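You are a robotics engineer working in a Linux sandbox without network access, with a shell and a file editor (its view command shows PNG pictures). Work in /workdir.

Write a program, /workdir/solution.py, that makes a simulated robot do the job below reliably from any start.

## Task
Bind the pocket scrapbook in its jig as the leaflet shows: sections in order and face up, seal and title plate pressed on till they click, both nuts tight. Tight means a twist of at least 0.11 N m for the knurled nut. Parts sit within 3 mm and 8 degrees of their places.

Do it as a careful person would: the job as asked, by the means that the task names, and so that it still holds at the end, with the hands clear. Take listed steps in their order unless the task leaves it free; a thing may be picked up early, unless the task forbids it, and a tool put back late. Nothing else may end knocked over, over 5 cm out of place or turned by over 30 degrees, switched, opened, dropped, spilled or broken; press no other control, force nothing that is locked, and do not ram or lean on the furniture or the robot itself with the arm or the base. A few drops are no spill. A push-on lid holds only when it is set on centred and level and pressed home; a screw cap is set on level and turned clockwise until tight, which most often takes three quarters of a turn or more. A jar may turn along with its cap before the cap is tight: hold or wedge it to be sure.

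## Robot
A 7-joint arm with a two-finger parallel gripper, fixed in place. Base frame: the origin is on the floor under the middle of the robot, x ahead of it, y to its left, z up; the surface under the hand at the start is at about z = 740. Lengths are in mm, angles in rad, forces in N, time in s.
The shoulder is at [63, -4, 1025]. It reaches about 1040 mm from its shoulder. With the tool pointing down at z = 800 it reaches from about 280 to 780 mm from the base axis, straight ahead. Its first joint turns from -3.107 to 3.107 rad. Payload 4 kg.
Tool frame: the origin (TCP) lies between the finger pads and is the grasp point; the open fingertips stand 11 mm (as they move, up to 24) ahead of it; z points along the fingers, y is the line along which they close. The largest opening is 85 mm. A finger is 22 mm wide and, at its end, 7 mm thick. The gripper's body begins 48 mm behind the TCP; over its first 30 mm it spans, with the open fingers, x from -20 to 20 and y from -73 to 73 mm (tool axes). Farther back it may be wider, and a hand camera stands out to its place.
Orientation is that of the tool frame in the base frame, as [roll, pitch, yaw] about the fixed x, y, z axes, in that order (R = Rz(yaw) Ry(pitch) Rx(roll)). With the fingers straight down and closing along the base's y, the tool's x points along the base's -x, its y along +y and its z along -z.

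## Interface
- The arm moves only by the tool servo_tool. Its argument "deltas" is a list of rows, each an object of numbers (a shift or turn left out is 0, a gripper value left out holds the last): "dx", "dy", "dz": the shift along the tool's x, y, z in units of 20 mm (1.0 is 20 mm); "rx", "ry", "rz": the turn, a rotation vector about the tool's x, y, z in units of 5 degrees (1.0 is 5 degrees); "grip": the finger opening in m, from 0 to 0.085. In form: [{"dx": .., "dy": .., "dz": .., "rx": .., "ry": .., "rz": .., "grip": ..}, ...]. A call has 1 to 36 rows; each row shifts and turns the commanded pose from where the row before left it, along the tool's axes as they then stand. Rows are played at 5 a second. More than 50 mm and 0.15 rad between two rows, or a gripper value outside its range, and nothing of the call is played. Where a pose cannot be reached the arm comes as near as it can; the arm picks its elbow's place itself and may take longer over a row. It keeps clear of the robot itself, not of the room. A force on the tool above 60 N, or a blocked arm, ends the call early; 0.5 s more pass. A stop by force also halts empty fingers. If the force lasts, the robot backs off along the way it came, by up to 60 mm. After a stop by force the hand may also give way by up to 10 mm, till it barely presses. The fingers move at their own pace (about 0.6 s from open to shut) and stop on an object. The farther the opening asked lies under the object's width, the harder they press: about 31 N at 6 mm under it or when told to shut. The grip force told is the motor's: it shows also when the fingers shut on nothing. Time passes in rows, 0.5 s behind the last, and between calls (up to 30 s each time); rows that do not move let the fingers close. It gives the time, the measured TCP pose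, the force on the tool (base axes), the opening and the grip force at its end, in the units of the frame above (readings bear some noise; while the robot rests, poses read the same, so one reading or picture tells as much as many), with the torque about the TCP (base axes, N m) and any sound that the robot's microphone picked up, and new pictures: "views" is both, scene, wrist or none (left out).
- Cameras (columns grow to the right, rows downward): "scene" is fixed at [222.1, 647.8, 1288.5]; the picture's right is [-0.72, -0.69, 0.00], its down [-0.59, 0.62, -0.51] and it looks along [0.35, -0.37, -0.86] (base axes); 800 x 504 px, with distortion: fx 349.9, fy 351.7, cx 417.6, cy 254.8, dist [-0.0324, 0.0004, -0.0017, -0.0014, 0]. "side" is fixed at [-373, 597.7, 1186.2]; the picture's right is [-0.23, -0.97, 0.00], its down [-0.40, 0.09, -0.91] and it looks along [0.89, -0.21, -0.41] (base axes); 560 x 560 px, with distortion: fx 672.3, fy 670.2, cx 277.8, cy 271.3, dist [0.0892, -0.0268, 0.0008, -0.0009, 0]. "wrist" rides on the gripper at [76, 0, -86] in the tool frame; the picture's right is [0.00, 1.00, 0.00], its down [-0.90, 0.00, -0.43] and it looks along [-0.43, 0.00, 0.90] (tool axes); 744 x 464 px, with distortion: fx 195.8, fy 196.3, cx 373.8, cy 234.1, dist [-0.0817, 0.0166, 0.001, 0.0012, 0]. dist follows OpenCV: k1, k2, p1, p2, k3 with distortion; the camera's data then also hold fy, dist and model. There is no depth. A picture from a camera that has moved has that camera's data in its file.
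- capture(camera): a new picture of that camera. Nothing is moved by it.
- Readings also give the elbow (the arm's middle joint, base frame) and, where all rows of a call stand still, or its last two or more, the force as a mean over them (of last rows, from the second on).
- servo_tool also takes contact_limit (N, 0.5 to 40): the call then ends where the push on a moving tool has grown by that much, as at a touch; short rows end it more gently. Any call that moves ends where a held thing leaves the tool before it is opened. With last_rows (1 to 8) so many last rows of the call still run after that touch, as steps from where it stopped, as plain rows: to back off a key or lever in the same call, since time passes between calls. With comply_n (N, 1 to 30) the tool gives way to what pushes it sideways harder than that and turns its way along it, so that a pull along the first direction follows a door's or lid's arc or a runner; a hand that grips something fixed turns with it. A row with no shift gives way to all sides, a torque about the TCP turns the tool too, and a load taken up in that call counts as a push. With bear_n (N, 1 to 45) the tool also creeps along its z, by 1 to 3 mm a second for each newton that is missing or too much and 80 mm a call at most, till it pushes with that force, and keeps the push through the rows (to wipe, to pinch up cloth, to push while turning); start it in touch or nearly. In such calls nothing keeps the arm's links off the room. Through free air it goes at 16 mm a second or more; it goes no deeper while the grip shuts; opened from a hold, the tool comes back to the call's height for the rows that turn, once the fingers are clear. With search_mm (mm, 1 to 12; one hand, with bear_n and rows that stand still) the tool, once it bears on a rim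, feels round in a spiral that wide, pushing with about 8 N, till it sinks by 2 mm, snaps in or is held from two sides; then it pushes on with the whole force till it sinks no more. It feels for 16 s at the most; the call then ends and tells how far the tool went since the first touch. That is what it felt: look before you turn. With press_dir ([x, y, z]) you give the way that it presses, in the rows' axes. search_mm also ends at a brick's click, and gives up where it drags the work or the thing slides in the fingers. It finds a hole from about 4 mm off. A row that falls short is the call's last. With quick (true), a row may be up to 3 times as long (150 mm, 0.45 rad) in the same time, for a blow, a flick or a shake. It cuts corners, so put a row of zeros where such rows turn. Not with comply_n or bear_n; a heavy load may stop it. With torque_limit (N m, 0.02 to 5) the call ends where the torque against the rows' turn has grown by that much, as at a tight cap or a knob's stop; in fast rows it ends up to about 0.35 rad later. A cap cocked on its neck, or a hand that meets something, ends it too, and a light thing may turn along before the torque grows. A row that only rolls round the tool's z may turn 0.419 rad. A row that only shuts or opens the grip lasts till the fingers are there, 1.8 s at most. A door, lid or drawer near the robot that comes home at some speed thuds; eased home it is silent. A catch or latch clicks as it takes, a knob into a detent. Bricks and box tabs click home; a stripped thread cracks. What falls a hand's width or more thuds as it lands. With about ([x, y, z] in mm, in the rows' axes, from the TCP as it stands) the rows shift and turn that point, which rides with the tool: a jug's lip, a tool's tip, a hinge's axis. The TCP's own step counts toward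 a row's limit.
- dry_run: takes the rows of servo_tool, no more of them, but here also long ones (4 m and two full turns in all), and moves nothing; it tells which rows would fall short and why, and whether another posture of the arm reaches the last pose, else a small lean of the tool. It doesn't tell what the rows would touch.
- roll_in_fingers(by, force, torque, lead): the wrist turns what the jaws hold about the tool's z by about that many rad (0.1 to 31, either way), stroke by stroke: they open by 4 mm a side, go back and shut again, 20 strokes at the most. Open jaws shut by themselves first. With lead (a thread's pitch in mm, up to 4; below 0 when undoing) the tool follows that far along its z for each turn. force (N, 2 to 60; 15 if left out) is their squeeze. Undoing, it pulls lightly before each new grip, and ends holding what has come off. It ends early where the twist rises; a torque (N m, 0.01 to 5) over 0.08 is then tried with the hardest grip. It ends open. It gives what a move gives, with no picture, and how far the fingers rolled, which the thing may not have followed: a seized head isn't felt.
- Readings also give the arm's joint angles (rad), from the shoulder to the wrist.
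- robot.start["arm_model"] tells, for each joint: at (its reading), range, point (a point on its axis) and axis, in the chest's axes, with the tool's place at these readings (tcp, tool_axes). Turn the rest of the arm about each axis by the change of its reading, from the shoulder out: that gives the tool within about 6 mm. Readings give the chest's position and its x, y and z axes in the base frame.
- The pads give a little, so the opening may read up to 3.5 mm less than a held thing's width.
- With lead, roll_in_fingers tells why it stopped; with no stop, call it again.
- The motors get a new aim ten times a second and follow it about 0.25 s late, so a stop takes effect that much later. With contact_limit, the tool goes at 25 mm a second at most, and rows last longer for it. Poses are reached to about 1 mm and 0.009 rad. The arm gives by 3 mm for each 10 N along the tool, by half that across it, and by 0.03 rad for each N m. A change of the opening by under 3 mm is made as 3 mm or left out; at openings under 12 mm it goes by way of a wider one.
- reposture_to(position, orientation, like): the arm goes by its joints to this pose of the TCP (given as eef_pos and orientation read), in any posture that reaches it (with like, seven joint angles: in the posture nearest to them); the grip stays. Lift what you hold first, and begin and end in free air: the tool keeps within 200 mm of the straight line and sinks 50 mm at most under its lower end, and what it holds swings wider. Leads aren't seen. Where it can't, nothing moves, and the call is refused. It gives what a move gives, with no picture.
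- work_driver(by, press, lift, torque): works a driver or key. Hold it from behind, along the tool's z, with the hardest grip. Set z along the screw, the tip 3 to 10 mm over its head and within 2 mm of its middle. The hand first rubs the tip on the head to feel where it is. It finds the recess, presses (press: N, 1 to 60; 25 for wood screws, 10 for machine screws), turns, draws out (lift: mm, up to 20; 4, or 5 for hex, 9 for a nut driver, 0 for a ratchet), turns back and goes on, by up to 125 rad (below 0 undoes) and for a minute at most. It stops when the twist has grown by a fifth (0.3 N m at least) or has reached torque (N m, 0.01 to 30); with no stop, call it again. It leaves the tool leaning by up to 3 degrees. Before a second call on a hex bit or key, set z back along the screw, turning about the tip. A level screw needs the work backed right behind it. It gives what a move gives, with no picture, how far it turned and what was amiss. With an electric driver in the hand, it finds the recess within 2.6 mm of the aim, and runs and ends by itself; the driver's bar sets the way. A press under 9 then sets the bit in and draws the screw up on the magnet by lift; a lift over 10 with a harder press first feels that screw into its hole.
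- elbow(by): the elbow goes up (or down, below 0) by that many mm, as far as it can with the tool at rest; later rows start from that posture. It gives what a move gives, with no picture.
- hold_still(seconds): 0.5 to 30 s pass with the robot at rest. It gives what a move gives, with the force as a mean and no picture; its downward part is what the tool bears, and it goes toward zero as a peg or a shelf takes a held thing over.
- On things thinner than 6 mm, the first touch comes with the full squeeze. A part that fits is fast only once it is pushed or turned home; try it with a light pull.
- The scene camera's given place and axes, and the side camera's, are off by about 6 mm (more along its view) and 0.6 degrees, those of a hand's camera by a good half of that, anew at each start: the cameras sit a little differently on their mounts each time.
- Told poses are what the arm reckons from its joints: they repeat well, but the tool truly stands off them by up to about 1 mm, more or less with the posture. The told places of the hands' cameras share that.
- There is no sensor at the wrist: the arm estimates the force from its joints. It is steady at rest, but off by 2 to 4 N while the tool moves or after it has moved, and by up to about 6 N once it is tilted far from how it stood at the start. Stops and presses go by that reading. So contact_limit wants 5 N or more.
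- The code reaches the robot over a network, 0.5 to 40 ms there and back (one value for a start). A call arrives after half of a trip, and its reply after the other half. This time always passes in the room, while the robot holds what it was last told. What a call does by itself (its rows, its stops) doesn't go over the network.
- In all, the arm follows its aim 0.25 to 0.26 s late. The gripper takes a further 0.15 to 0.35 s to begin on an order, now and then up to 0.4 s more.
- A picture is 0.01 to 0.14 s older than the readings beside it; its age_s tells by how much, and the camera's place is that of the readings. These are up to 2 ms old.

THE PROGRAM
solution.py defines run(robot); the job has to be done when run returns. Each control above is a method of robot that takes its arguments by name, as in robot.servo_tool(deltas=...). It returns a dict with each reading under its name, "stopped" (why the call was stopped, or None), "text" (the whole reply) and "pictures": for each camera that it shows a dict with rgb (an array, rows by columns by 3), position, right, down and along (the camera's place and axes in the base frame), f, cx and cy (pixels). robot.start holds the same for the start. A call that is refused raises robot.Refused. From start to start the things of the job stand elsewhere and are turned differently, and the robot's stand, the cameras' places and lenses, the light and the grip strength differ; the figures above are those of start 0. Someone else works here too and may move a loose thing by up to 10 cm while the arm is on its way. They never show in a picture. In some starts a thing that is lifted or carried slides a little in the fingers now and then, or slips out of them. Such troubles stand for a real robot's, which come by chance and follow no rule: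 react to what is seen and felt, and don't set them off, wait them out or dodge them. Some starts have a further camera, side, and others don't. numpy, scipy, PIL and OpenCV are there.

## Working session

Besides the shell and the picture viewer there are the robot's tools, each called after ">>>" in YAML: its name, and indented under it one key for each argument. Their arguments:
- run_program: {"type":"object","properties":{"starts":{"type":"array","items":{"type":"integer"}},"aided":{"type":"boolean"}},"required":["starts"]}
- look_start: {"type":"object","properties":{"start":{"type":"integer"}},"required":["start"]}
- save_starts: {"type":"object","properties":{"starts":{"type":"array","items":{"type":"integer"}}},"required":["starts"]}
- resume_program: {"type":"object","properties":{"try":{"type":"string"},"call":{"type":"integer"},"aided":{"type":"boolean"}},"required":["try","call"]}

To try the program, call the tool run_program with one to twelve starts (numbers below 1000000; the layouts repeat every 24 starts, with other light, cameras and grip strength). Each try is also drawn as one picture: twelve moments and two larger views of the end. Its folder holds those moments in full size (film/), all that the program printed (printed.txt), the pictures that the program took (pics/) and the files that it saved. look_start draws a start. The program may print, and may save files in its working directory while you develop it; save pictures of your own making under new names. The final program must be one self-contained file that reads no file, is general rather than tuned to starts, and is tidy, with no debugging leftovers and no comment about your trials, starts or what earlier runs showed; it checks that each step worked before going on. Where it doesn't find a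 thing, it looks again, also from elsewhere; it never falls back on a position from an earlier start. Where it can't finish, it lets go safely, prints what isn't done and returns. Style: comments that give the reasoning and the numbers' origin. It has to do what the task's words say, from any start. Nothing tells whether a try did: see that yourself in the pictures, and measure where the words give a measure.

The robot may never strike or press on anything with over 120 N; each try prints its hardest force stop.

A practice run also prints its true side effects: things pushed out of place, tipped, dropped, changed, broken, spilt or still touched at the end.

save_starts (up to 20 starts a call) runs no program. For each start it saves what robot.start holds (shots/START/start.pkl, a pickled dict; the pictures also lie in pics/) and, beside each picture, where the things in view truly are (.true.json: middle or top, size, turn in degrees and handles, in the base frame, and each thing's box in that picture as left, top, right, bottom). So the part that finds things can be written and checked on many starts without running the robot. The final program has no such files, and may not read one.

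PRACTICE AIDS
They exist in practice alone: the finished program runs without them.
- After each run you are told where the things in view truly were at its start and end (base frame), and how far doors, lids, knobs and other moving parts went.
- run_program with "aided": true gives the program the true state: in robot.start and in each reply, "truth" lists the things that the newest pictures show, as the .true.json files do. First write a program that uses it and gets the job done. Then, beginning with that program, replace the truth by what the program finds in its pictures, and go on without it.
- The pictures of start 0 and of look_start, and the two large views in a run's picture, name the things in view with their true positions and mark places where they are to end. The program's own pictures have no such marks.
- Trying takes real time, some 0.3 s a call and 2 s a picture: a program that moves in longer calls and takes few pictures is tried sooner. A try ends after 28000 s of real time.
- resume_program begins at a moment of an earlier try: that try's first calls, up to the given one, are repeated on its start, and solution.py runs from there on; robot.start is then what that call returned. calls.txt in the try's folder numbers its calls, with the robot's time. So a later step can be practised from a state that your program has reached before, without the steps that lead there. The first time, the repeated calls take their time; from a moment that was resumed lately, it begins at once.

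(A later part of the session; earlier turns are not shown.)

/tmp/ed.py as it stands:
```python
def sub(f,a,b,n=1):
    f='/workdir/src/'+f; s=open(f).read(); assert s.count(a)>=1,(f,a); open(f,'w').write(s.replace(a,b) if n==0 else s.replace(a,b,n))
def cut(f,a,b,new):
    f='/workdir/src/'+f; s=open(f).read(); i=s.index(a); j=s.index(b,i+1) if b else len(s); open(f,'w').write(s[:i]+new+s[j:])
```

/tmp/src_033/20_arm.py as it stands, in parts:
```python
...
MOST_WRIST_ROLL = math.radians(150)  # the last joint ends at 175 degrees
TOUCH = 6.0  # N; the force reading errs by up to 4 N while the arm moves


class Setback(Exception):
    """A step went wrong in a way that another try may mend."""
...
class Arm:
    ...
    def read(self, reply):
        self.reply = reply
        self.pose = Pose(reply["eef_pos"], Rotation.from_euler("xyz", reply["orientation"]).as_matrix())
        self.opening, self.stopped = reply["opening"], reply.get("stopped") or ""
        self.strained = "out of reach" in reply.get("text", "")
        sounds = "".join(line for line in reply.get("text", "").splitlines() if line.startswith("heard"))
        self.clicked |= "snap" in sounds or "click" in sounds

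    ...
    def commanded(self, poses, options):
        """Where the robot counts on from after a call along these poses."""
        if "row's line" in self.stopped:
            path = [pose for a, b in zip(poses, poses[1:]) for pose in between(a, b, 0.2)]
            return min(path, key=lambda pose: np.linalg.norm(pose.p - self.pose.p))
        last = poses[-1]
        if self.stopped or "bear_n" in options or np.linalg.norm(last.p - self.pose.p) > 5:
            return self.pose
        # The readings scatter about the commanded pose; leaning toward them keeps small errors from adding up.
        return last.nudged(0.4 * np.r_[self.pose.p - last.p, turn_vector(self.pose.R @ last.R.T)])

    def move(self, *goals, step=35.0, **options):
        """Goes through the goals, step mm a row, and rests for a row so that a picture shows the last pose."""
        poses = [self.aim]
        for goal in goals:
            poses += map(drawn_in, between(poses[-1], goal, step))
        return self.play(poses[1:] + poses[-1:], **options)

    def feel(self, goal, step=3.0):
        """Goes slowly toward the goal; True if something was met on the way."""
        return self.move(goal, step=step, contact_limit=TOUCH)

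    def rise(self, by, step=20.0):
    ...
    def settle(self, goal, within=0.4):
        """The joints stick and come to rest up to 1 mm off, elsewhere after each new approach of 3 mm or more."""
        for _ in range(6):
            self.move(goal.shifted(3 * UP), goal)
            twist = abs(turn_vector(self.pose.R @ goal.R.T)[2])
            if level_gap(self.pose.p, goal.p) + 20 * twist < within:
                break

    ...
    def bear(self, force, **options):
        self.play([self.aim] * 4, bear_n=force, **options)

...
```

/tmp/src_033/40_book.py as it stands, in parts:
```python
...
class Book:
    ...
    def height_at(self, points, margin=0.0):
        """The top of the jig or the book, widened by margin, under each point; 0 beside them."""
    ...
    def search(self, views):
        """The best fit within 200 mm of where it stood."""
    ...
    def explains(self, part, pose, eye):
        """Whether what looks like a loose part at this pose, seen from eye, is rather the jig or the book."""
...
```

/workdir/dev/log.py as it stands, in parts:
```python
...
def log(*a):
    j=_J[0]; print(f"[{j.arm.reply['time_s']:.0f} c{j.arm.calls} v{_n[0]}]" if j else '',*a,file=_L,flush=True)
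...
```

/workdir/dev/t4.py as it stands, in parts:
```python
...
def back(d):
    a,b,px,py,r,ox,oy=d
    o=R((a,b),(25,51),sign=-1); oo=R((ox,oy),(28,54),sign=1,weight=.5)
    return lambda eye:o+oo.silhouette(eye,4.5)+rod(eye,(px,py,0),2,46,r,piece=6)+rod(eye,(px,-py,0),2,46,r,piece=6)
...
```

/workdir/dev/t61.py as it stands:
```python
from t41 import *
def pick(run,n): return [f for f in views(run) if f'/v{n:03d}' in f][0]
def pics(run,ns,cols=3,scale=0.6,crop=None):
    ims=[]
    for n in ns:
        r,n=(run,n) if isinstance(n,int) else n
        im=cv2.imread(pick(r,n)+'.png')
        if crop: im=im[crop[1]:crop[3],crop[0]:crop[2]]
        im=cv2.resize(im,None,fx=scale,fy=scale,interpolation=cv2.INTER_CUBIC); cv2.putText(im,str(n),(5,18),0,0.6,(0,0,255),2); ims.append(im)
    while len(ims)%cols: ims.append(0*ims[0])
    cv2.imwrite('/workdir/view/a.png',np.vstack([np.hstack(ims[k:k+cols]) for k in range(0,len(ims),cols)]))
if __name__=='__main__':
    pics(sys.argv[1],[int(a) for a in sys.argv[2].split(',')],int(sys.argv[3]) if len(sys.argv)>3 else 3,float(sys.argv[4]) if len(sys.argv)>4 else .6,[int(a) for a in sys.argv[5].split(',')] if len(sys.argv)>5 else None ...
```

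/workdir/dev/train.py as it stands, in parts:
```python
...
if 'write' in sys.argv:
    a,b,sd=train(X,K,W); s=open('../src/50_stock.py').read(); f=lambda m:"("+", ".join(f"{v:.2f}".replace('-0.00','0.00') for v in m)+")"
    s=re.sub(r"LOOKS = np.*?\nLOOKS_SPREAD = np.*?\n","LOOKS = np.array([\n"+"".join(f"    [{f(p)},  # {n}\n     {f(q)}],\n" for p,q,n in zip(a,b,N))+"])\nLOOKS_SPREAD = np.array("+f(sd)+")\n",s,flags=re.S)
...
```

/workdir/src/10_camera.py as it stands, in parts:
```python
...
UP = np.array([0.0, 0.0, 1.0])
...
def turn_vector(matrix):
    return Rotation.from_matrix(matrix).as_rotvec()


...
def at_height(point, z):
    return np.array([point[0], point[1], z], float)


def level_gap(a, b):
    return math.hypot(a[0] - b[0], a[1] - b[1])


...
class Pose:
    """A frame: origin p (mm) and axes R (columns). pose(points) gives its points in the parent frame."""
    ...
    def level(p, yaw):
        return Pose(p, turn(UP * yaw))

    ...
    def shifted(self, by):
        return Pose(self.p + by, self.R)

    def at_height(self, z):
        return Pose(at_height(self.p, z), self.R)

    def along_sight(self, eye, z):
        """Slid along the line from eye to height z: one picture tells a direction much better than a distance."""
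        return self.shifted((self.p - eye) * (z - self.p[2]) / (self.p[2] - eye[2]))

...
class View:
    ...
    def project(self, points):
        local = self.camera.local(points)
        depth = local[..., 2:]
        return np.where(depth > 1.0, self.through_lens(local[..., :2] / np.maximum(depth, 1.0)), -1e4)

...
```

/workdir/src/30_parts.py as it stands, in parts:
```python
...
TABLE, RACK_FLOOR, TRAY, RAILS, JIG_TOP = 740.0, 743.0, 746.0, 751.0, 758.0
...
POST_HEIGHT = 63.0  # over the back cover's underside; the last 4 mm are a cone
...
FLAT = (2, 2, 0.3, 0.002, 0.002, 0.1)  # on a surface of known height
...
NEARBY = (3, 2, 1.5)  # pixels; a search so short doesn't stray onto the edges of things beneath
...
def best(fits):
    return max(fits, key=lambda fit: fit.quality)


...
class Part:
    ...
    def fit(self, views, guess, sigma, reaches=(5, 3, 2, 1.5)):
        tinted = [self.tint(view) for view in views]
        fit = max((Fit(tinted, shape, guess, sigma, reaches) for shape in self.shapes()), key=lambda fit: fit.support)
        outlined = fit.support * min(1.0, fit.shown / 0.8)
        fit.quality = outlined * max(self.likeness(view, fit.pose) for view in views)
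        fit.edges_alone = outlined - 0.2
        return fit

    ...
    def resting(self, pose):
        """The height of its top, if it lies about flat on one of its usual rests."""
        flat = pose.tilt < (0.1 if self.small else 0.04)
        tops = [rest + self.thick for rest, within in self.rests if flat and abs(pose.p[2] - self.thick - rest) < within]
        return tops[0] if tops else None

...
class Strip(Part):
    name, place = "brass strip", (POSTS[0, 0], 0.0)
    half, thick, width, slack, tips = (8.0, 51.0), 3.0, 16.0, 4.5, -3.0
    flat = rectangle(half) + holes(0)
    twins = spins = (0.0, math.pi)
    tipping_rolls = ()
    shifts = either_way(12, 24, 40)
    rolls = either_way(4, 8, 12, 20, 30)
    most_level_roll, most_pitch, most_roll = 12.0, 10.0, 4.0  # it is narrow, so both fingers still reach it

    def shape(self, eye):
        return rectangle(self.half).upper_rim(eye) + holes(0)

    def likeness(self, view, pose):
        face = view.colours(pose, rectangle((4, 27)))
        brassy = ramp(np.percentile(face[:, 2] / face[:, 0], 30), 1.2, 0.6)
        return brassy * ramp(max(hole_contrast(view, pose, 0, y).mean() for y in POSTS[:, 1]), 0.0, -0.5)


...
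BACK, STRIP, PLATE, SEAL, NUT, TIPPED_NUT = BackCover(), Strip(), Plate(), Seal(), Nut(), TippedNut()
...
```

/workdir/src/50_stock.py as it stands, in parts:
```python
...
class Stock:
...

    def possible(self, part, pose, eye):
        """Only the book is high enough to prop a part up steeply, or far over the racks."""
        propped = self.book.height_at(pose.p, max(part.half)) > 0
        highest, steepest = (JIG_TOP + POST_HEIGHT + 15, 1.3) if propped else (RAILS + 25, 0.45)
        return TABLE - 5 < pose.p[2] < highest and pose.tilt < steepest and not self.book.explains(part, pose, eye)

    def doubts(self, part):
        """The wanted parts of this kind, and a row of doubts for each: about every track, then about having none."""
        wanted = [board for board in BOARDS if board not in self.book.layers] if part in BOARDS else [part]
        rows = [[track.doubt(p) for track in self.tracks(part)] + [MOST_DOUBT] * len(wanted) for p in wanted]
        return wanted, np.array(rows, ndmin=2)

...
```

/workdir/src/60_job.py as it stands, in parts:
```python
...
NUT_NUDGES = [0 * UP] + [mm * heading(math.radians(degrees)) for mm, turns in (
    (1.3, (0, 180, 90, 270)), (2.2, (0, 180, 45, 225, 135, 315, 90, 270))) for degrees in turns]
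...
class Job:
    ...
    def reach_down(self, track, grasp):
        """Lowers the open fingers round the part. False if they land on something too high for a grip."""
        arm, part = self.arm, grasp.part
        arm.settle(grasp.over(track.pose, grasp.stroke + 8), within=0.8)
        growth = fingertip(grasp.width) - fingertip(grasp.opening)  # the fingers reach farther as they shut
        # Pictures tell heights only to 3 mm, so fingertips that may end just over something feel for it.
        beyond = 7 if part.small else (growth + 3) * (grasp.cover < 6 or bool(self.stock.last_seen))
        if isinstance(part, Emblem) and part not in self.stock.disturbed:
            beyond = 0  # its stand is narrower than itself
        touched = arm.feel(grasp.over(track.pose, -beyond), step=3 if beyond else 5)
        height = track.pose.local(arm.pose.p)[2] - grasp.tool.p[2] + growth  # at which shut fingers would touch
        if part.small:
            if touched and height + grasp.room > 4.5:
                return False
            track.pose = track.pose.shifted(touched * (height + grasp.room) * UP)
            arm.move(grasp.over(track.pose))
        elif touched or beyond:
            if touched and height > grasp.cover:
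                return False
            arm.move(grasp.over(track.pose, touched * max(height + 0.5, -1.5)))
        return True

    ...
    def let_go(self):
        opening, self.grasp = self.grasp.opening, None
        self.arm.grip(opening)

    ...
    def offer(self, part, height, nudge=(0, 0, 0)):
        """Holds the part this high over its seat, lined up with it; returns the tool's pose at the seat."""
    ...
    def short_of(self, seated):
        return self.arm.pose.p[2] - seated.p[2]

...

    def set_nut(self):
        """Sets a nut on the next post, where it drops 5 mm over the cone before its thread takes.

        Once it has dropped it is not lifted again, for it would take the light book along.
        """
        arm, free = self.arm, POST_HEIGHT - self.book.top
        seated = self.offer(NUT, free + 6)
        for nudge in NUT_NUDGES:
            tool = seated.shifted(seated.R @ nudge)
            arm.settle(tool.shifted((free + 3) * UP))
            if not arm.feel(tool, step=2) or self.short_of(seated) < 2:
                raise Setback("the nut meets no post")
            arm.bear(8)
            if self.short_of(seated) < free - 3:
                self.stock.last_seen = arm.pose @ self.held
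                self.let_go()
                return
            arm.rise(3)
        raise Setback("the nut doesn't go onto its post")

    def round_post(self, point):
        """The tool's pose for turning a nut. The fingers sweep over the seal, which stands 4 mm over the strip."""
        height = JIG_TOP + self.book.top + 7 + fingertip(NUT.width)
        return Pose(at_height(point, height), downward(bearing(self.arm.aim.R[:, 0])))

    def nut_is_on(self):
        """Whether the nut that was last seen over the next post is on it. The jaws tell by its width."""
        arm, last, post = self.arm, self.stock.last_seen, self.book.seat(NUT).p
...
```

```bash
cd /workdir/runs && awk '/\[781 c614/{p=1} p' 034_start206/log.txt | cut -c1-200 | head -64; grep -n "set_nut" 034_start2{04,05,07,08,09,11,12,14}/log.txt 034_start193/log.txt -A1 | grep -E "feel|bear" | cut -c1-150
```

```text
[781 c614 v181]   feel set_nut True above goal 11.5 side [0.5  0.19] F [-3.1, -0.2, -1.0]
[782 c615 v181]   bear 8 (-20.6,36.4,846.7 y75.5 t0.2) [-5.8, 1.5, 7.8] False
[791 c623 v181]   feel set_nut True above goal 11.3 side [-0.4   0.14] F [-0.3, -1.0, 1.1]
[792 c624 v181]   bear 8 (-18.6,37.9,846.6 y75.5 t0.2) [-1.9, 1.3, 7.9] False
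[796 c627 v181]   feel set_nut True above goal 11.3 side [0.14 0.05] F [-0.2, -0.4, -1.0]
[797 c628 v181]   bear 8 (-20.0,34.0,846.6 y75.5 t0.4) [-2.2, 2.7, 7.6] False
[806 c636 v181]   feel set_nut True above goal 11.5 side [0.27 0.38] F [0.3, 3.6, 0.2]
[807 c637 v181]   bear 8 (-18.0,37.2,846.8 y75.6 t0.3) [-2.3, 6.9, 8.2] False
[816 c645 v181]   feel set_nut True above goal 11.1 side [-0.93 -0.58] F [-3.0, 0.6, -0.1]
[818 c646 v181]   bear 8 (-20.5,34.5,846.5 y75.5 t0.1) [-5.9, 2.4, 8.1] False
[824 c651 v181]   feel set_nut True above goal 7.2 side [ 0.55 -0.1 ] F [0.6, -1.1, 0.7]
[825 c652 v181]   bear 8 (-18.6,34.2,842.6 y75.5 t0.4) [0.1, 0.2, 8.2] False
[834 c660 v181]   feel set_nut True above goal 12.0 side [-0.01 -0.3 ] F [-0.8, 1.4, -0.3]
[835 c661 v181]   bear 8 (-20.2,38.3,847.2 y75.5 t0.1) [-2.4, 3.3, 7.8] False
[841 c666 v181]   feel set_nut True above goal 11.6 side [-0.08 -0.23] F [-1.3, -0.2, 0.5]
[842 c667 v181]   bear 8 (-17.1,35.3,846.9 y75.5 t0.2) [-2.9, 1.8, 7.4] False
[848 c672 v181]   feel set_nut True above goal 11.7 side [-0.17  0.03] F [-2.5, 1.3, 0.1]
[849 c673 v181]   bear 8 (-20.5,36.9,846.9 y75.3 t0.2) [-4.7, 3.0, 7.7] False
[850 c674 v181] SETBACK the nut doesn't go onto its post
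[850 c674 v181]  recover NoneType (-20.5,36.8,846.9 y75.3 t0.2) 14.7
[858 c676 v181] STOP stopped in row 32: the held thing left the tool; the commanded pose is now the measured one (114.4,27.8,784.5 y-41.2 t0.3) [-2.1, -2.0, 1.6] 5.8
[858 c676 v181] HEARD ['heard: pop'] [-2.1, -2.0, 1.6]
[858 c676 v181] SETBACK stopped in row 32: the held thing left the tool; the commanded pose is now the measured one
[858 c676 v181]  recover NoneType (114.4,27.8,784.5 y-41.2 t0.3) 5.8
[862 c677 v181]   elbow 0.37
[869 c682 v183]   bookfit WEAK 2 [-0.36 -0.63] -1.0 sup 0.26 shown 0.95
[869 c682 v183]  REFIND BOOK
[873 c687 v185]   search (0.1,2.7,755.9 y-0.2 t0.0) 0.38 1.0
[883 c692 v187]   search (0.3,2.8,756.5 y-0.2 t0.0) 0.38 1.0
[894 c697 v189]   search (-140.3,-149.2,757.7 y-89.9 t0.0) 0.39 0.95
[894 c697 v189] SETBACK the book is not in sight
[894 c697 v189]  recover NoneType (52.1,-82.9,964.3 y91.0 t0.2) 69.4
[904 c702 v191]   bookfit WEAK 2 [-0.48 -0.35] -0.8 sup 0.26 shown 0.94
[904 c702 v191]  REFIND BOOK
[908 c707 v193]   search (-0.3,2.6,756.4 y-0.2 t0.0) 0.37 1.0
[918 c712 v195]   search (0.2,2.6,756.2 y-0.3 t0.0) 0.4 1.0
[928 c717 v197]   search (-135.7,-149.4,757.6 y-89.7 t0.0) 0.42 0.95
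[928 c717 v197] SETBACK the book is not in sight
[928 c717 v197]  recover NoneType (52.0,-83.1,964.5 y90.9 t0.0) 70.1
[938 c722 v199]   bookfit WEAK 2 [-0.82 -0.25] -0.4 sup 0.25 shown 0.94
[938 c722 v199]  REFIND BOOK
[942 c727 v201]   search (-0.2,2.8,756.2 y-0.3 t0.0) 0.38 1.0
[952 c732 v203]   search (161.1,-86.6,757.8 y87.7 t0.0) 0.39 0.96
[962 c737 v205]   search (195.3,-95.8,758.3 y85.5 t0.0) 0.4 1.0
[962 c737 v205] SETBACK the book is not in sight
[962 c737 v205]  recover NoneType (52.1,-83.0,965.6 y90.8 t0.3) 70.1
[973 c742 v207]   bookfit WEAK 2 [-0.22 -0.44] -1.1 sup 0.26 shown 0.94
[973 c742 v207]  REFIND BOOK
[977 c747 v209]   search (0.0,2.7,756.4 y-0.3 t0.0) 0.36 1.0
[987 c752 v211]   search (-0.1,2.9,756.2 y-0.2 t0.0) 0.39 1.0
[995 c757 v213]   search (196.0,-95.0,758.1 y85.4 t0.0) 0.41 1.0
[995 c757 v213] SETBACK the book is not in sight
[995 c757 v213]  recover NoneType (51.8,-83.9,964.4 y90.9 t0.3) 70.1
[1004 c762 v215]   bookfit WEAK 2 [-0.2  -0.38] -1.0 sup 0.24 shown 0.94
[1004 c762 v215]  REFIND BOOK
[1008 c767 v217]   search (0.1,2.8,756.2 y-0.2 t0.0) 0.4 1.0
[1016 c772 v219]   search (-0.2,3.0,756.1 y-0.2 t0.0) 0.4 1.0
[1025 c777 v221]   search (-136.7,-149.2,757.5 y-89.9 t0.0) 0.4 0.96
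[1025 c777 v221] SETBACK the book is not in sight
[1025 c777 v221]  recover NoneType (51.4,-82.9,964.3 y90.8 t0.3) 70.1
[1034 c782 v223]   bookfit WEAK 2 [-0.38 -0.36] -0.8 sup 0.24 shown 0.94
[1034 c782 v223]  REFIND BOOK
[1038 c787 v225]   search (-0.0,2.7,756.2 y-0.3 t0.0) 0.35 1.0
[1046 c792 v227]   search (-0.1,2.8,756.2 y-0.2 t0.0) 0.37 1.0
034_start204/log.txt:275:[673 c510 v172]   feel set_nut True above goal 4.9 side [0.26 0.17] F [2.0, 2.4, 0.8]
034_start204/log.txt-276-[674 c511 v172]   bear 8 (-19.4,35.8,840.1 y75.3 t0.2) [-0.4, 0.9, 9.4] False
034_start204/log.txt:299:[926 c562 v181]   feel set_nut True above goal 5.1 side [ 0.62 -0.11] F [0.0, 1.4, -0.7]
034_start204/log.txt-300-[927 c563 v181]   bear 8 (-18.7,-34.3,841.5 y74.7 t0.0) [-2.0, 0.1, 7.0] False
034_start205/log.txt:314:[768 c600 v190]   feel set_nut True above goal 5.3 side [-0.35  1.18] F [-0.7, 2.1, 1.5]
034_start205/log.txt-315-[770 c601 v190]   bear 8 (-19.4,35.1,842.1 y60.7 t0.2) [-4.2, 2.7, 9.1] False
034_start205/log.txt:344:[1027 c664 v201]   feel set_nut True above goal 5.6 side [0.37 0.28] F [-0.1, 0.9, 0.0]
034_start205/log.txt-345-[1028 c665 v201]   bear 8 (-19.1,-34.7,840.7 y59.5 t0.0) [-2.3, 1.3, 8.1] False
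034_start207/log.txt:269:[654 c520 v166]   feel set_nut True above goal 4.5 side [-0.21  0.48] F [0.3, 0.2, 1.3]
034_start207/log.txt-270-[655 c521 v166]   bear 8 (-19.0,36.2,841.1 y75.0 t0.2) [-0.7, -1.9, 7.5] False
034_start207/log.txt:294:[899 c571 v176]   feel set_nut True above goal 4.8 side [-0.15  0.33] F [0.1, 1.0, 1.7]
034_start207/log.txt-295-[901 c572 v176]   bear 8 (-19.1,-34.6,841.4 y75.6 t0.1) [-0.7, -1.3, 8.7] False
034_start208/log.txt:287:[677 c522 v170]   feel set_nut False above goal 4.3 side [0.07 0.4 ] F [0.6, -1.9, 5.2]
034_start208/log.txt:304:[719 c552 v177]   feel set_nut True above goal 4.7 side [-0.27 -0.3 ] F [0.7, -0.9, 1.8]
034_start208/log.txt-305-[720 c553 v177]   bear 8 (-18.4,35.6,841.3 y59.3 t0.1) [-0.1, -2.8, 7.9] False
034_start208/log.txt:328:[961 c599 v186]   feel set_nut True above goal 9.3 side [-0.21  0.04] F [0.5, -1.7, 1.3]
034_start208/log.txt-329-[962 c600 v186]   bear 8 (-18.8,-34.0,845.9 y59.9 t0.1) [0.1, -2.7, 7.3] False
034_start208/log.txt:330:[968 c605 v186]   feel set_nut True above goal 9.2 side [-0.26  0.02] F [-0.1, -0.4, -1.2]
034_start208/log.txt-331-[970 c606 v186]   bear 8 (-18.3,-32.9,845.8 y60.3 t0.1) [-1.0, -2.4, 8.8] False
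034_start208/log.txt:332:[976 c611 v186]   feel set_nut True above goal 4.6 side [ 0.24 -0.13] F [1.2, -0.7, 0.3]
034_start208/log.txt-333-[977 c612 v186]   bear 8 (-19.4,-35.6,841.4 y60.3 t0.1) [0.1, -2.9, 7.7] False
034_start209/log.txt:266:[658 c511 v163]   feel set_nut True above goal 4.5 side [-0.05 -0.33] F [1.1, -0.4, 0.1]
034_start209/log.txt-267-[660 c512 v163]   bear 8 (-18.8,35.4,841.5 y60.5 t0.1) [-0.1, -3.4, 8.8] False
034_start209/log.txt:296:[916 c570 v173]   feel set_nut True above goal 9.4 side [-0.1  -0.27] F [0.7, -0.6, -0.8]
034_start209/log.txt-297-[918 c571 v173]   bear 8 (-19.5,-34.8,845.6 y60.1 t0.7) [-0.1, -1.9, 7.3] False
034_start209/log.txt:298:[925 c577 v173]   feel set_nut True above goal 8.7 side [0.14 0.21] F [1.5, -1.3, 0.5]
034_start209/log.txt-299-[926 c578 v173]   bear 8 (-18.4,-34.8,840.4 y60.1 t0.4) [3.0, -1.6, 4.7] False
034_start211/log.txt:289:[766 c580 v178]   feel set_nut True above goal 9.6 side [0.42 0.12] F [-1.7, -0.2, 2.2]
034_start211/log.txt-290-[768 c581 v178]   bear 8 (-17.0,36.2,846.3 y45.2 t0.2) [-3.1, -0.7, 7.6] False
034_start211/log.txt:291:[774 c586 v178]   feel set_nut True above goal 9.5 side [ 0.06 -0.19] F [-1.7, 0.4, 0.8]
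034_start211/log.txt-292-[775 c587 v178]   bear 8 (-16.3,36.6,846.2 y44.9 t0.2) [-3.7, -0.4, 7.7] False
034_start211/log.txt:293:[780 c591 v178]   feel set_nut True above goal 9.5 side [ 0.08 -0.06] F [-1.4, -0.7, 0.6]
034_start211/log.txt-294-[781 c592 v178]   bear 8 (-18.3,34.7,846.2 y45.3 t0.2) [-2.5, -1.6, 8.7] False
034_start211/log.txt:295:[786 c596 v178]   feel set_nut True above goal 9.2 side [0.11 0.18] F [-1.9, -0.3, 2.0]
034_start211/log.txt-296-[787 c597 v178]   bear 8 (-16.6,34.9,845.9 y45.0 t0.0) [-2.4, -1.0, 7.4] False
034_start211/log.txt:297:[792 c601 v178]   feel set_nut True above goal 4.6 side [ 0.04 -0.04] F [-1.5, 1.8, 1.4]
034_start211/log.txt-298-[794 c602 v178]   bear 8 (-18.3,36.4,841.4 y45.0 t0.3) [-4.0, 0.9, 8.9] False
034_start211/log.txt:321:[1045 c653 v187]   feel set_nut True above goal 4.8 side [-0.5   0.47] F [-1.2, 1.1, 1.6]
034_start211/log.txt-322-[1046 c654 v187]   bear 8 (-18.8,-34.1,841.5 y45.3 t0.4) [-5.2, 0.6, 8.7] False
034_start212/log.txt:300:[686 c541 v176]   feel set_nut True above goal 4.6 side [ 0.37 -0.6 ] F [4.0, 0.6, 2.3]
034_start212/log.txt-301-[688 c542 v176]   bear 8 (-18.3,34.9,841.2 y60.4 t0.1) [2.9, -1.3, 8.1] False
034_start212/log.txt:322:[927 c583 v183]   feel set_nut True above goal 9.2 side [0.34 0.34] F [0.9, 1.4, 1.6]
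034_start212/log.txt-323-[929 c584 v183]   bear 8 (-18.6,-33.7,846.0 y59.8 t0.1) [-0.1, -1.0, 9.0] False
034_start212/log.txt:324:[936 c590 v183]   feel set_nut True above goal 9.4 side [0.19 0.22] F [1.8, 0.3, 1.9]
034_start212/log.txt-325-[937 c591 v183]   bear 8 (-17.9,-32.7,846.2 y59.8 t0.0) [0.7, -1.1, 8.2] False
034_start212/log.txt:326:[944 c597 v183]   feel set_nut True above goal 8.8 side [-0.11  0.47] F [2.7, 1.1, -1.6]
034_start212/log.txt-327-[945 c598 v183]   bear 8 (-19.1,-35.6,841.5 y59.9 t0.0) [-0.8, -2.4, 8.7] False
034_start214/log.txt:276:[668 c520 v172]   feel set_nut True above goal 5.4 side [0.49 0.25] F [-0.9, 0.4, -0.4]
034_start214/log.txt-277-[669 c521 v172]   bear 8 (-18.1,36.2,841.9 y60.6 t0.4) [-2.7, -2.6, 8.4] False
034_start214/log.txt:300:[910 c569 v181]   feel set_nut True above goal 4.8 side [-0.16 -0.18] F [-0.8, -1.2, -0.5]
034_start214/log.txt-301-[912 c570 v181]   bear 8 (-19.2,-35.5,841.8 y45.7 t0.7) [-2.5, -3.6, 7.5] False
034_start193/log.txt:278:[708 c549 v171]   feel set_nut True above goal 5.0 side [0.48 0.61] F [0.9, 1.0, 0.3]
034_start193/log.txt-279-[709 c550 v171]   bear 8 (-18.8,36.0,841.8 y60.3 t0.1) [-1.0, -1.7, 8.8] False
034_start193/log.txt:314:[990 c622 v184]   feel set_nut True above goal 5.3 side [0.19 0.08] F [1.6, 0.8, 0.8]
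034_start193/log.txt-315-[991 c623 v184]   bear 8 (-18.8,-34.9,841.8 y45.0 t0.4) [-0.2, -1.6, 9.0] False
```

```bash
cd /workdir/runs && awk '/== thread brass/{p=1} p' 034_start201/log.txt | cut -c1-190 | head -40; echo; awk '/== press_on title/{p=1} p' 034_start213/log.txt | cut -c1-220 | head -50
```

```text
[570 c443 v150] == thread brass strip cpu 62
[574 c448 v152]   bookfit 2 [ 0.42 -0.21] 0.2 sup 0.73 shown 0.97
[576 c450 v153]   note brass strip [('(-4.8,157.1,751.5 y81.0 t0.2)', 0.9), ('(203.3,-15.3,743.7 y80.5 t0.7)', 0.66)]
[583 c452 v154]   note brass strip [('(-4.4,156.3,753.0 y80.9 t0.6)', 0.9)]
[585 c454 v155]   locate q 0.89 (-2.9,155.7,756.8 y80.5 t2.1) from (-4.4,156.3,753.0 y80.9 t0.6)
[586 c455 v155]  grasp brass strip (-2.9,155.7,756.8 y80.5 t2.1) side -90 lean [4. 3.] roll -87 cover 5.9 open 25 at [ 0. -1.] doubt 1.9
[590 c458 v155]   reach_down True (-2.9,155.7,756.8 y80.5 t2.1) over goal 0.4
[592 c459 v155]   grip 6 6.0 [1.0, 1.1, 4.6]
[593 c460 v155]   grip 25 24.8 [1.0, 0.7, 4.9]
[597 c464 v156]   note brass strip []
[604 c467 v157]   note brass strip []
[611 c471 v158]   note brass strip []
[613 c472 v158]   elbow -0.37
[621 c480 v159]   note brass strip []
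[625 c482 v160]   note brass strip []
[628 c484 v161]   note brass strip []
[632 c486 v162]   note brass strip []
[636 c488 v163]   note brass strip [('(202.9,65.0,751.0 y80.7 t0.6)', 0.58)]
[641 c490 v164]   note brass strip [('(247.3,58.4,768.7 y80.5 t1.2)', 0.68)]
[647 c492 v165]   note brass strip []
[650 c494 v166]   note brass strip []
[657 c496 v167]   note brass strip []
[660 c498 v168]   note brass strip []
[667 c500 v169]   note brass strip []
[674 c502 v170]   note brass strip []
[683 c504 v171]   note brass strip []
[691 c506 v172]   note brass strip []
[697 c508 v173]   note brass strip []
[704 c510 v174]   note brass strip []
[710 c512 v175]   note brass strip []
[715 c514 v176]   note brass strip []
[720 c516 v177]   note brass strip []
[724 c518 v178]   note brass strip []
[728 c520 v179]   note brass strip []
[732 c522 v180]   note brass strip []
[732 c522 v180]   elbow -0.4
[738 c525 v181]   note brass strip []
[738 c525 v181]   elbow -0.39
[745 c531 v182]   note brass strip []
[749 c533 v183]   note brass strip []

[670 c488 v157] == press_on title plate cpu 103
[675 c492 v159]   bookfit 2 [0.1  0.16] -0.0 sup 0.66 shown 0.93
[677 c494 v160]   note title plate [('(51.4,-117.0,755.9 y2.0 t0.0)', 0.7)]
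[680 c496 v161]   locate q 0.63 (51.3,-116.9,756.0 y2.6 t0.0) from (51.4,-117.0,755.9 y2.0 t0.0)
[681 c497 v161]  grasp title plate (51.3,-116.9,756.0 y2.6 t0.0) side 0 lean [0. 0.] roll -38 cover 4.5 open 28 at [0. 0.] doubt 5.9
[684 c500 v161]   reach_down True (51.3,-116.9,756.0 y2.6 t0.0) over goal 0.3
[686 c501 v161]   grip 8 17.8 [-1.4, 0.9, 0.6]
[686 c502 v162]   hold [ 0.02  0.   -0.27] [ 0.03 -0.11  0.03] seen [-0.36  0.   -0.28] sup 0.75 0.64 op 17.8
[687 c504 v163]   bookfit 1 [-0.09  0.73] -0.3 sup 0.58 shown 0.34
[689 c505 v163] STOP stopped in row 6: the held thing left the tool; the commanded pose is now the measured one (43.0,-87.7,792.9 y2.3 t0.3) [0.4, -0.7, -2.5] 8.0
[689 c505 v163] SETBACK stopped in row 6: the held thing left the tool; the commanded pose is now the measured one
[689 c505 v163]  recover NoneType (43.0,-87.7,792.9 y2.3 t0.3) 8.0
[696 c510 v165]   bookfit 2 [ 0.12 -0.34] 0.0 sup 0.68 shown 0.93
[696 c510 v165]   elbow 0.35
[701 c513 v166]   note title plate [('(48.0,-85.0,789.1 y-0.2 t0.0)', 0.65)]
[713 c515 v167]   note title plate [('(50.5,-85.9,789.1 y0.6 t0.0)', 0.65)]
[715 c517 v168]   locate q 0.03 (48.2,-85.9,784.5 y-0.5 t0.0) from (50.5,-85.9,789.1 y0.6 t0.0)
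[719 c520 v169]   note title plate [('(50.6,-86.3,784.5 y-1.1 t0.0)', 0.65)]
[721 c522 v170]   locate q 0.53 (54.5,-86.4,786.9 y-0.5 t0.0) from (50.6,-86.3,784.5 y-1.1 t0.0)
[722 c523 v170]  grasp title plate (54.5,-86.4,786.9 y-0.5 t0.0) side 0 lean [0. 0.] roll -43 cover 4.5 open 28 at [0. 0.] doubt 12.0
[726 c526 v170]   reach_down True (54.5,-86.4,786.9 y-0.5 t0.0) over goal -0.3
[727 c527 v170]   grip 8 8.0 [-1.9, -0.4, -1.1]
[728 c528 v170]   grip 28 28.0 [-1.8, -0.3, -1.2]
[737 c532 v171]   note title plate []
[740 c534 v172]   note title plate []
[745 c536 v173]   note title plate []
[754 c538 v174]   note title plate []
[764 c540 v175]   note title plate []
[776 c542 v176]   note title plate []
[789 c544 v177]   note title plate []
[801 c546 v178]   note title plate []
[814 c548 v179]   note title plate []
[827 c550 v180]   note title plate [('(-44.6,43.9,777.1 y89.3 t0.0)', 0.68)]
[840 c552 v181]   note title plate []
[843 c554 v182]   note title plate []
[846 c556 v183]   note title plate [('(-44.6,43.9,777.1 y89.3 t0.0)', 0.68)]
[857 c558 v184]   note title plate []
[869 c560 v185]   note title plate []
[877 c562 v186]   note title plate []
[885 c564 v187]   note title plate []
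[893 c566 v188]   note title plate []
[901 c568 v189]   note title plate []
[909 c570 v190]   note title plate []
[917 c572 v191]   note title plate []
[923 c574 v192]   note title plate []
[930 c576 v193]   note title plate []
[937 c578 v194]   note title plate []
[945 c580 v195]   note title plate []
[952 c582 v196]   note title plate []
[960 c584 v197]   note title plate []
```

```bash
cd /workdir/dev && python - <<'E'
from t61 import *
a,b='034_start201','034_start213'
ims=[]
def crop(run,n,P,r=70,S=4):
    v=lv(pick(run,n),None); u=v.project(np.array(P,float)).astype(int); im=cv2.copyMakeBorder(v.rgb[...,::-1].astype(np.uint8),r,r,r,r,0)
    u=np.clip(u,0,[743,463]); im=cv2.resize(im[u[1]:u[1]+2*r,u[0]:u[0]+2*r],(400,400),interpolation=cv2.INTER_CUBIC); cv2.putText(im,str(n),(5,18),0,0.6,(0,0,255),2); return im
ims=[crop(a,n,(223,740,750),r) for n,r in ((153,80),(154,110),(155,80),(156,80))]+[crop(b,n,(473,384,743),r) for n,r in ((165,40),(166,40),(167,50),(171,40))]
cv2.imwrite('/workdir/view/a.png',np.vstack([np.hstack(ims[:4]),np.hstack(ims[4:])]))
E
```

```text
(no output)
```

View /workdir/view/a.png

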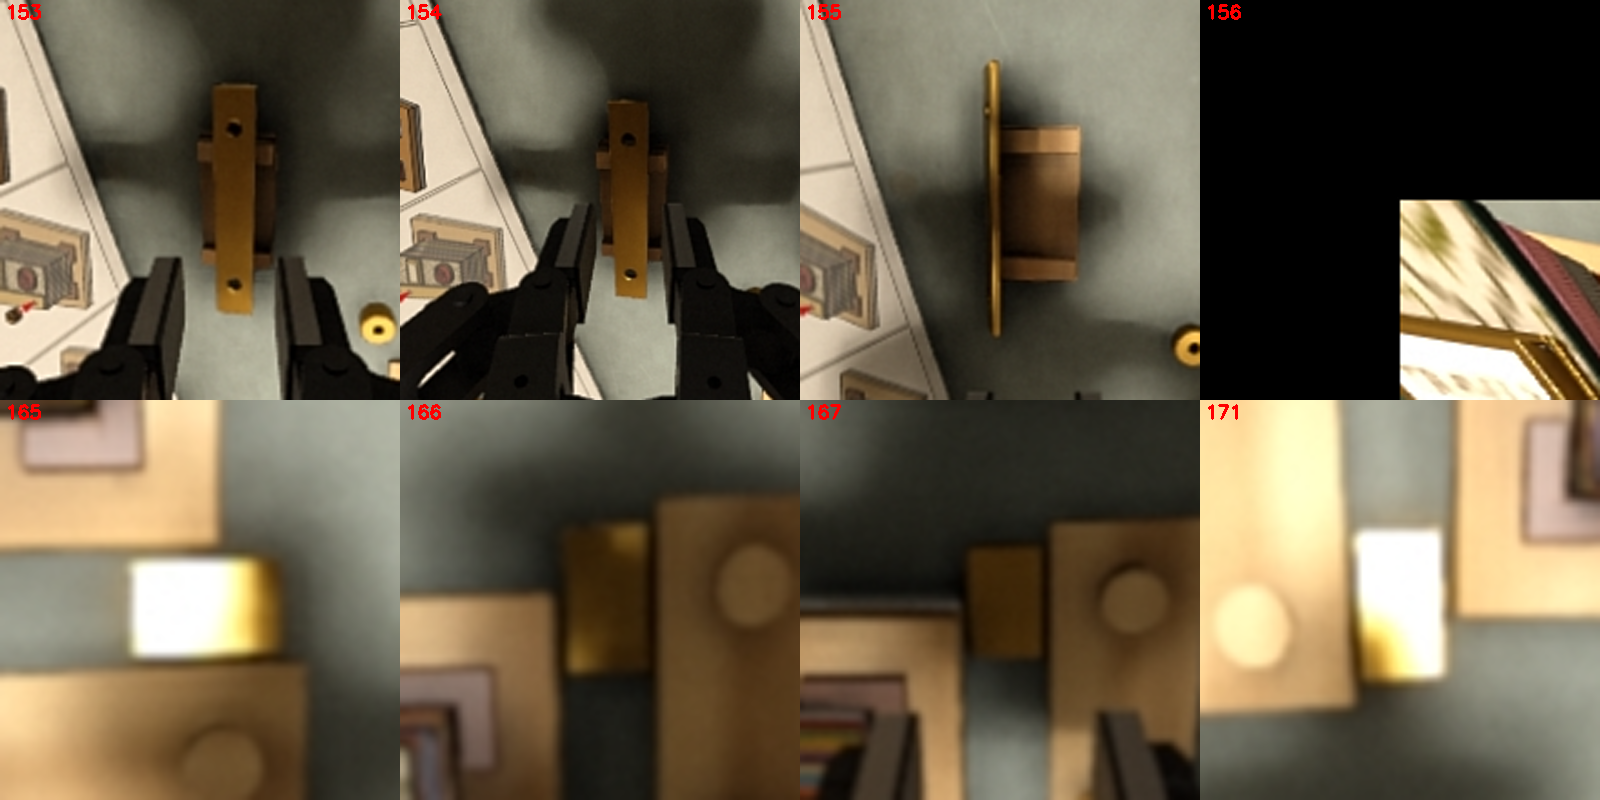

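```bash
cd /workdir/dev && cat > t97.py <<'E'
from t61 import *
def recs(run,kind): return [r for r in map(json.loads,open(f'/workdir/runs/{run}/data.jsonl')) if r['kind']==kind]
RUNS=[os.path.basename(d) for d in sorted(glob.glob('/workdir/runs/03[234]_*'))]
if __name__=='__main__':
  for run in RUNS:
    R=[r for r in recs(run,'measure') if r['part']=='brass strip'][:2]
    if len(R)<2: continue
    N=[r for r in recs(run,'note') if r['part']=='brass strip' and r['view']==R[0]['view']]
    g=min((Pose(r['p'],r['R']) for r in N),key=lambda p:level_gap(p.p,R[0]['p']))
    vs=[lv(f"/workdir/runs/{run}/{r['view']}",None) for r in R]; eye=vs[0].camera.p; sigma=(4,4,4,.03,.12,.1)
    tilts = [0.12 if reach > 20 else 0.03 for reach in STRIP.half[::-1]]; sigma=(4,4,4,*tilts,.1)
    gs=[g.along_sight(eye,g.p[2]+r) for r in (-3,0,3)]
    f=best([STRIP.fit(vs,g,sigma,(7,5,3,2,1.5))]+[STRIP.fit(vs,x,sigma,NEARBY) for x in gs])
    fl=f.pose.along_sight(eye,754); F=STRIP.fit(vs,Pose.level(fl.p,fl.yaw),FLAT,NEARBY)
    print(run,f'free z {f.pose.p[2]-754:5.1f}',np.degrees(turn_vector(Pose.level(f.pose.p,f.pose.yaw).R.T@f.pose.R))[:2],f'q {f.quality:.2f} flat {F.quality:.2f}',f'gap {level_gap(F.pose.p,f.pose.p):.1f}',tilts)
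E
python t97.py
```

```text
032_start145 free z  -0.3 [0.31 0.01] q 0.91 flat 0.91 gap 0.1 [0.12, 0.03]
032_start146 free z  -0.7 [-0.71 -0.04] q 0.92 flat 0.91 gap 0.1 [0.12, 0.03]
032_start147 free z  -0.3 [-0.67 -0.03] q 0.92 flat 0.90 gap 0.1 [0.12, 0.03]
032_start151 free z  -0.5 [0.32 0.09] q 0.89 flat 0.89 gap 0.1 [0.12, 0.03]
032_start153 free z   2.5 [-1.16 -0.13] q 0.92 flat 0.90 gap 1.3 [0.12, 0.03]
032_start158 free z  -0.5 [-0.36 -0.04] q 0.80 flat 0.80 gap 0.1 [0.12, 0.03]
032_start162 free z   0.9 [0.85 0.55] q 0.86 flat 0.87 gap 0.4 [0.12, 0.03]
032_start165 free z  -0.9 [0.54 0.47] q 0.84 flat 0.84 gap 0.3 [0.12, 0.03]
033_start168 free z  -0.2 [-0.16 -0.06] q 0.91 flat 0.90 gap 0.1 [0.12, 0.03]
033_start170 free z  -1.5 [-2.04  0.27] q 0.92 flat 0.91 gap 0.0 [0.12, 0.03]
033_start171 free z  -0.1 [-0.09  0.08] q 0.80 flat 0.79 gap 0.0 [0.12, 0.03]
033_start172 free z   0.1 [0.12 0.22] q 0.93 flat 0.93 gap 0.0 [0.12, 0.03]
033_start173 free z  -0.6 [0.63 0.13] q 0.85 flat 0.84 gap 0.0 [0.12, 0.03]
033_start174 free z  -0.8 [ 0.96 -0.22] q 0.88 flat 0.87 gap 0.3 [0.12, 0.03]
033_start175 free z  -0.9 [ 1.21 -0.24] q 0.89 flat 0.89 gap 0.0 [0.12, 0.03]
033_start176 free z   0.2 [-0.13 -0.43] q 0.89 flat 0.89 gap 0.1 [0.12, 0.03]
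033_start178 free z  -2.1 [-2.74  0.24] q 0.82 flat 0.79 gap 0.1 [0.12, 0.03]
033_start179 free z  -0.5 [ 0.41 -0.08] q 0.90 flat 0.90 gap 0.0 [0.12, 0.03]
033_start191 free z  -1.4 [-1.62  0.18] q 0.90 flat 0.88 gap 0.1 [0.12, 0.03]
034_start193 free z   0.7 [-0.55 -0.14] q 0.90 flat 0.89 gap 0.3 [0.12, 0.03]
034_start201 free z   2.8 [-2.13 -0.28] q 0.89 flat 0.85 gap 1.4 [0.12, 0.03]
034_start204 free z  -0.0 [-0.71  0.39] q 0.90 flat 0.89 gap 0.0 [0.12, 0.03]
034_start205 free z   1.8 [-1.6  -0.24] q 0.90 flat 0.88 gap 0.4 [0.12, 0.03]
034_start206 free z  -0.2 [-0.55  0.69] q 0.85 flat 0.85 gap 0.0 [0.12, 0.03]
034_start207 free z  -1.6 [-1.04  0.41] q 0.91 flat 0.89 gap 0.5 [0.12, 0.03]
034_start208 free z   0.1 [-0.48 -0.16] q 0.89 flat 0.89 gap 0.0 [0.12, 0.03]
034_start209 free z   0.0 [0.62 0.17] q 0.91 flat 0.90 gap 0.0 [0.12, 0.03]
034_start211 free z   1.6 [-1.13 -0.04] q 0.82 flat 0.80 gap 0.2 [0.12, 0.03]
034_start212 free z   0.6 [-0.35  0.7 ] q 0.83 flat 0.82 gap 0.2 [0.12, 0.03]
034_start214 free z   0.7 [0.47 0.05] q 0.82 flat 0.81 gap 0.2 [0.12, 0.03]
```

```bash
cd /workdir && python - <<'E'
import sys; sys.path.insert(0,'/tmp')
from ed import *
sub('20_arm.py','''TOUCH = 6.0  # N; the force reading errs by up to 4 N while the arm moves
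''','''TOUCH = 6.0  # N; the force reading errs by up to 4 N while the arm moves
HELD_BACK = 2.5  # mm; a free arm ends within half of this of its aim
''')
sub('20_arm.py','''        last = poses[-1]
        if self.stopped or "bear_n" in options or np.linalg.norm(last.p - self.pose.p) > 5:
            return self.pose
''','''        last, gap = poses[-1], np.linalg.norm(poses[-1].p - self.pose.p)
        if "contact_limit" in options and gap > HELD_BACK and not (self.stopped or self.strained):
            return last
        if self.stopped or "bear_n" in options or gap > 5:
            return self.pose
''')
sub('20_arm.py','''        """Goes slowly toward the goal; True if something was met on the way."""
        return self.move(goal, step=step, contact_limit=TOUCH)
''','''        """Goes slowly up or down to the goal; True if something was met. In the last 5 mm that only holds it back."""
        return self.move(goal, step=step, contact_limit=TOUCH) or abs(self.pose.p[2] - goal.p[2]) > HELD_BACK
''')
sub('60_job.py','beyond = 7 if part.small else (growth + 3) * (grasp.cover < 6 or bool(self.stock.last_seen))','beyond = 11 if part.small else (growth + 8) * (grasp.cover < 6 or bool(self.stock.last_seen))')
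sub('60_job.py','touched * max(height + 0.5, -1.5)))','touched * max(height + 0.5, min(grasp.room - 4, 0))))')
cut('60_job.py','    def set_nut(self):','    def round_post(','''    def set_nut(self):
        """Sets a nut on the next post, where it drops 5 mm over the cone before its thread takes.

        Once it has dropped it must not be lifted, for it would take the light book along. So the post's tip is first
        felt with the nut's face: that height tells a drop, however the nut sits in the fingers.
        """
        arm, free = self.arm, POST_HEIGHT - self.book.top
        seated = self.offer(NUT, free + 8)
        aside = seated.shifted(seated.R @ (0, 5.3, 0))
        arm.move(aside.shifted((free + 8) * UP))
        if not arm.feel(aside, step=2) or self.short_of(seated) < free - 3.5:
            raise Setback("the nut meets no post")
        tip = seated.at_height(arm.pose.p[2])
        for nudge in NUT_NUDGES:
            tool = tip.shifted(tip.R @ nudge)
            arm.move(arm.aim.at_height(tip.p[2] + 3))
            arm.settle(tool.shifted(3 * UP))
            if not arm.feel(tool.shifted(-free * UP), step=2):
                raise Setback("the nut meets no post")
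            arm.bear(8)
            if self.short_of(tip) < -2.5:
                self.stock.last_seen = arm.pose @ self.held
                self.let_go()
                return
        raise Setback("the nut doesn't go onto its post")

''')
sub('30_parts.py','''    half, thick, width, slack, tips = (8.0, 51.0), 3.0, 16.0, 4.5, -3.0
''','''    half, thick, width, slack = (8.0, 51.0), 3.0, 16.0, 4.5
    rests = ((RAILS, 4.0), (RACK_FLOOR, 1.5), (TABLE, 2.0))  # its stand is as high as the rails
''')
sub('30_parts.py','''        flat = pose.tilt < (0.1 if self.small else 0.04)
''','''        flat = pose.tilt < np.interp(sum(self.half), (40, 80), (0.1, 0.04))  # the smaller, the less sure its tilt
''')
E
bash dev/build.sh dev/log.py; grep -h "feel" runs/034*/log.txt | awk '{print $5,$6}' | sort | uniq -c; grep -h "feel.*False" runs/03[34]*/log.txt | awk '{ if ($9>1.5 || $9<-1.5) print $5,$9}' | sort | uniq -c
```

```text
2485 solution.py
     14 lay_back_cover True
     23 press_on True
      2 put_down False
     24 put_down True
     27 reach_down True
      2 set_nut False
     40 set_nut True
    286 slide_on False
     16 slide_on True
      8 touch False
     40 touch True
      1 put_down 3.0
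      1 put_down 4.6
      1 set_nut 4.3
      1 set_nut 4.9
      1 slide_on 2.2
      1 slide_on 2.3
      1 slide_on 3.0
      1 slide_on 4.4
      1 touch 2.8
      2 touch 2.9
      1 touch 3.0
      1 touch 3.2
      1 touch 3.4
      1 touch 3.6
      1 touch 3.8
      1 touch 3.9
      2 touch 4.0
```

```bash
cd /workdir && python - <<'E'
import sys; sys.path.insert(0,'/tmp')
from ed import *
cut('50_stock.py','    def possible(self, part, pose, eye):','    def doubts(','''    def possible(self, part, pose, eye):
        """Only the book is high enough to prop a part up steeply, or far over the racks. A small part can't lean far."""
        prop = self.book.height_at(pose.p, max(part.half))
        highest = max(prop + 25 if part.small else (JIG_TOP + POST_HEIGHT + 15) * (prop > 0), RAILS + 25)
        return (TABLE - 5 < pose.p[2] < highest and pose.tilt < (1.3 if prop else 0.45)
                and not self.book.explains(part, pose, eye))

''')
E
bash dev/build.sh dev/log.py; cat > dev/sum.py <<'E'
import sys,glob,re
for d in sorted(glob.glob(f'/workdir/runs/{sys.argv[1]}_*')):
    L=open(d+'/log.txt').read().splitlines(); step=''; ev={}
    for l in L:
        m=re.search(r'== (.*) cpu',l)
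        if m: step=m[1].replace('thread ','').replace(' section','')
        for k,t in (('SETBACK',None),('DRAG','drag'),('REFIND','refind'),('STAND UP','standup'),('TOO LONG','TOOLONG'),('Traceback','EXC'),('REFUSED','refused'),('hold MOVED','moved'),('reach_down False','blocked'),('slide_on True','bump')):
            if k in l: ev.setdefault(step,[]).append(t or ('SLIP' if 'left the' in l else l.split('SETBACK ')[1][:45]))
    print(d.split('_start')[1],L[-1].split(']')[0],'; '.join(f"{s}: "+','.join(f"{e}x{v.count(e)}" if v.count(e)>1 else e for e in dict.fromkeys(v)) for s,v in ev.items()))
E
python dev/sum.py 034
```

```text
2486 solution.py
193 [1203 c639 v184 dictionary: refind; screw_on_nut: moved
201 [946 c620 v221 lay_back_cover: moved; marbled: bump; front cover: moved; brass strip: found no way to take the brass strip,the brass strip is not in sight,TOOLONG
204 [1144 c586 v181 marbled: moved; front cover: movedx2,bumpx2; screw_on_nut: refind
205 [1234 c690 v201 lay_back_cover: moved; music: refind; blue patterned: SLIP; press_on seal: moved; brass strip: movedx3,bumpx3; screw_on_nut: refind
206 [1068 c806 v232 shell: moved,bumpx3; press_on title plate: moved; screw_on_nut: the nut meets no post,the nut doesn't go onto its post,SLIP,refindx7,the book is not in sightx6,TOOLONG
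207 [1099 c591 v176 
208 [1192 c631 v186 press_on seal: moved,the seal doesn't click; screw_on_nut: moved,the nut meets no post,refind
209 [1137 c603 v173 lay_back_cover: moved; front cover: moved; press_on seal: moved; screw_on_nut: moved
211 [1252 c673 v187 dictionary: moved; shell: bump; front cover: moved; brass strip: moved; screw_on_nut: refind
212 [1150 c617 v183 lay_back_cover: moved; front cover: bumpx4,moved; brass strip: bump; screw_on_nut: movedx2
213 [1159 c659 v228 music: SLIPx2,blockedx2; dictionary: refind; front cover: SLIP; press_on title plate: SLIP,the title plate is not in sight,TOOLONG
214 [1116 c588 v181 marbled: moved,bump; screw_on_nut: refind
```

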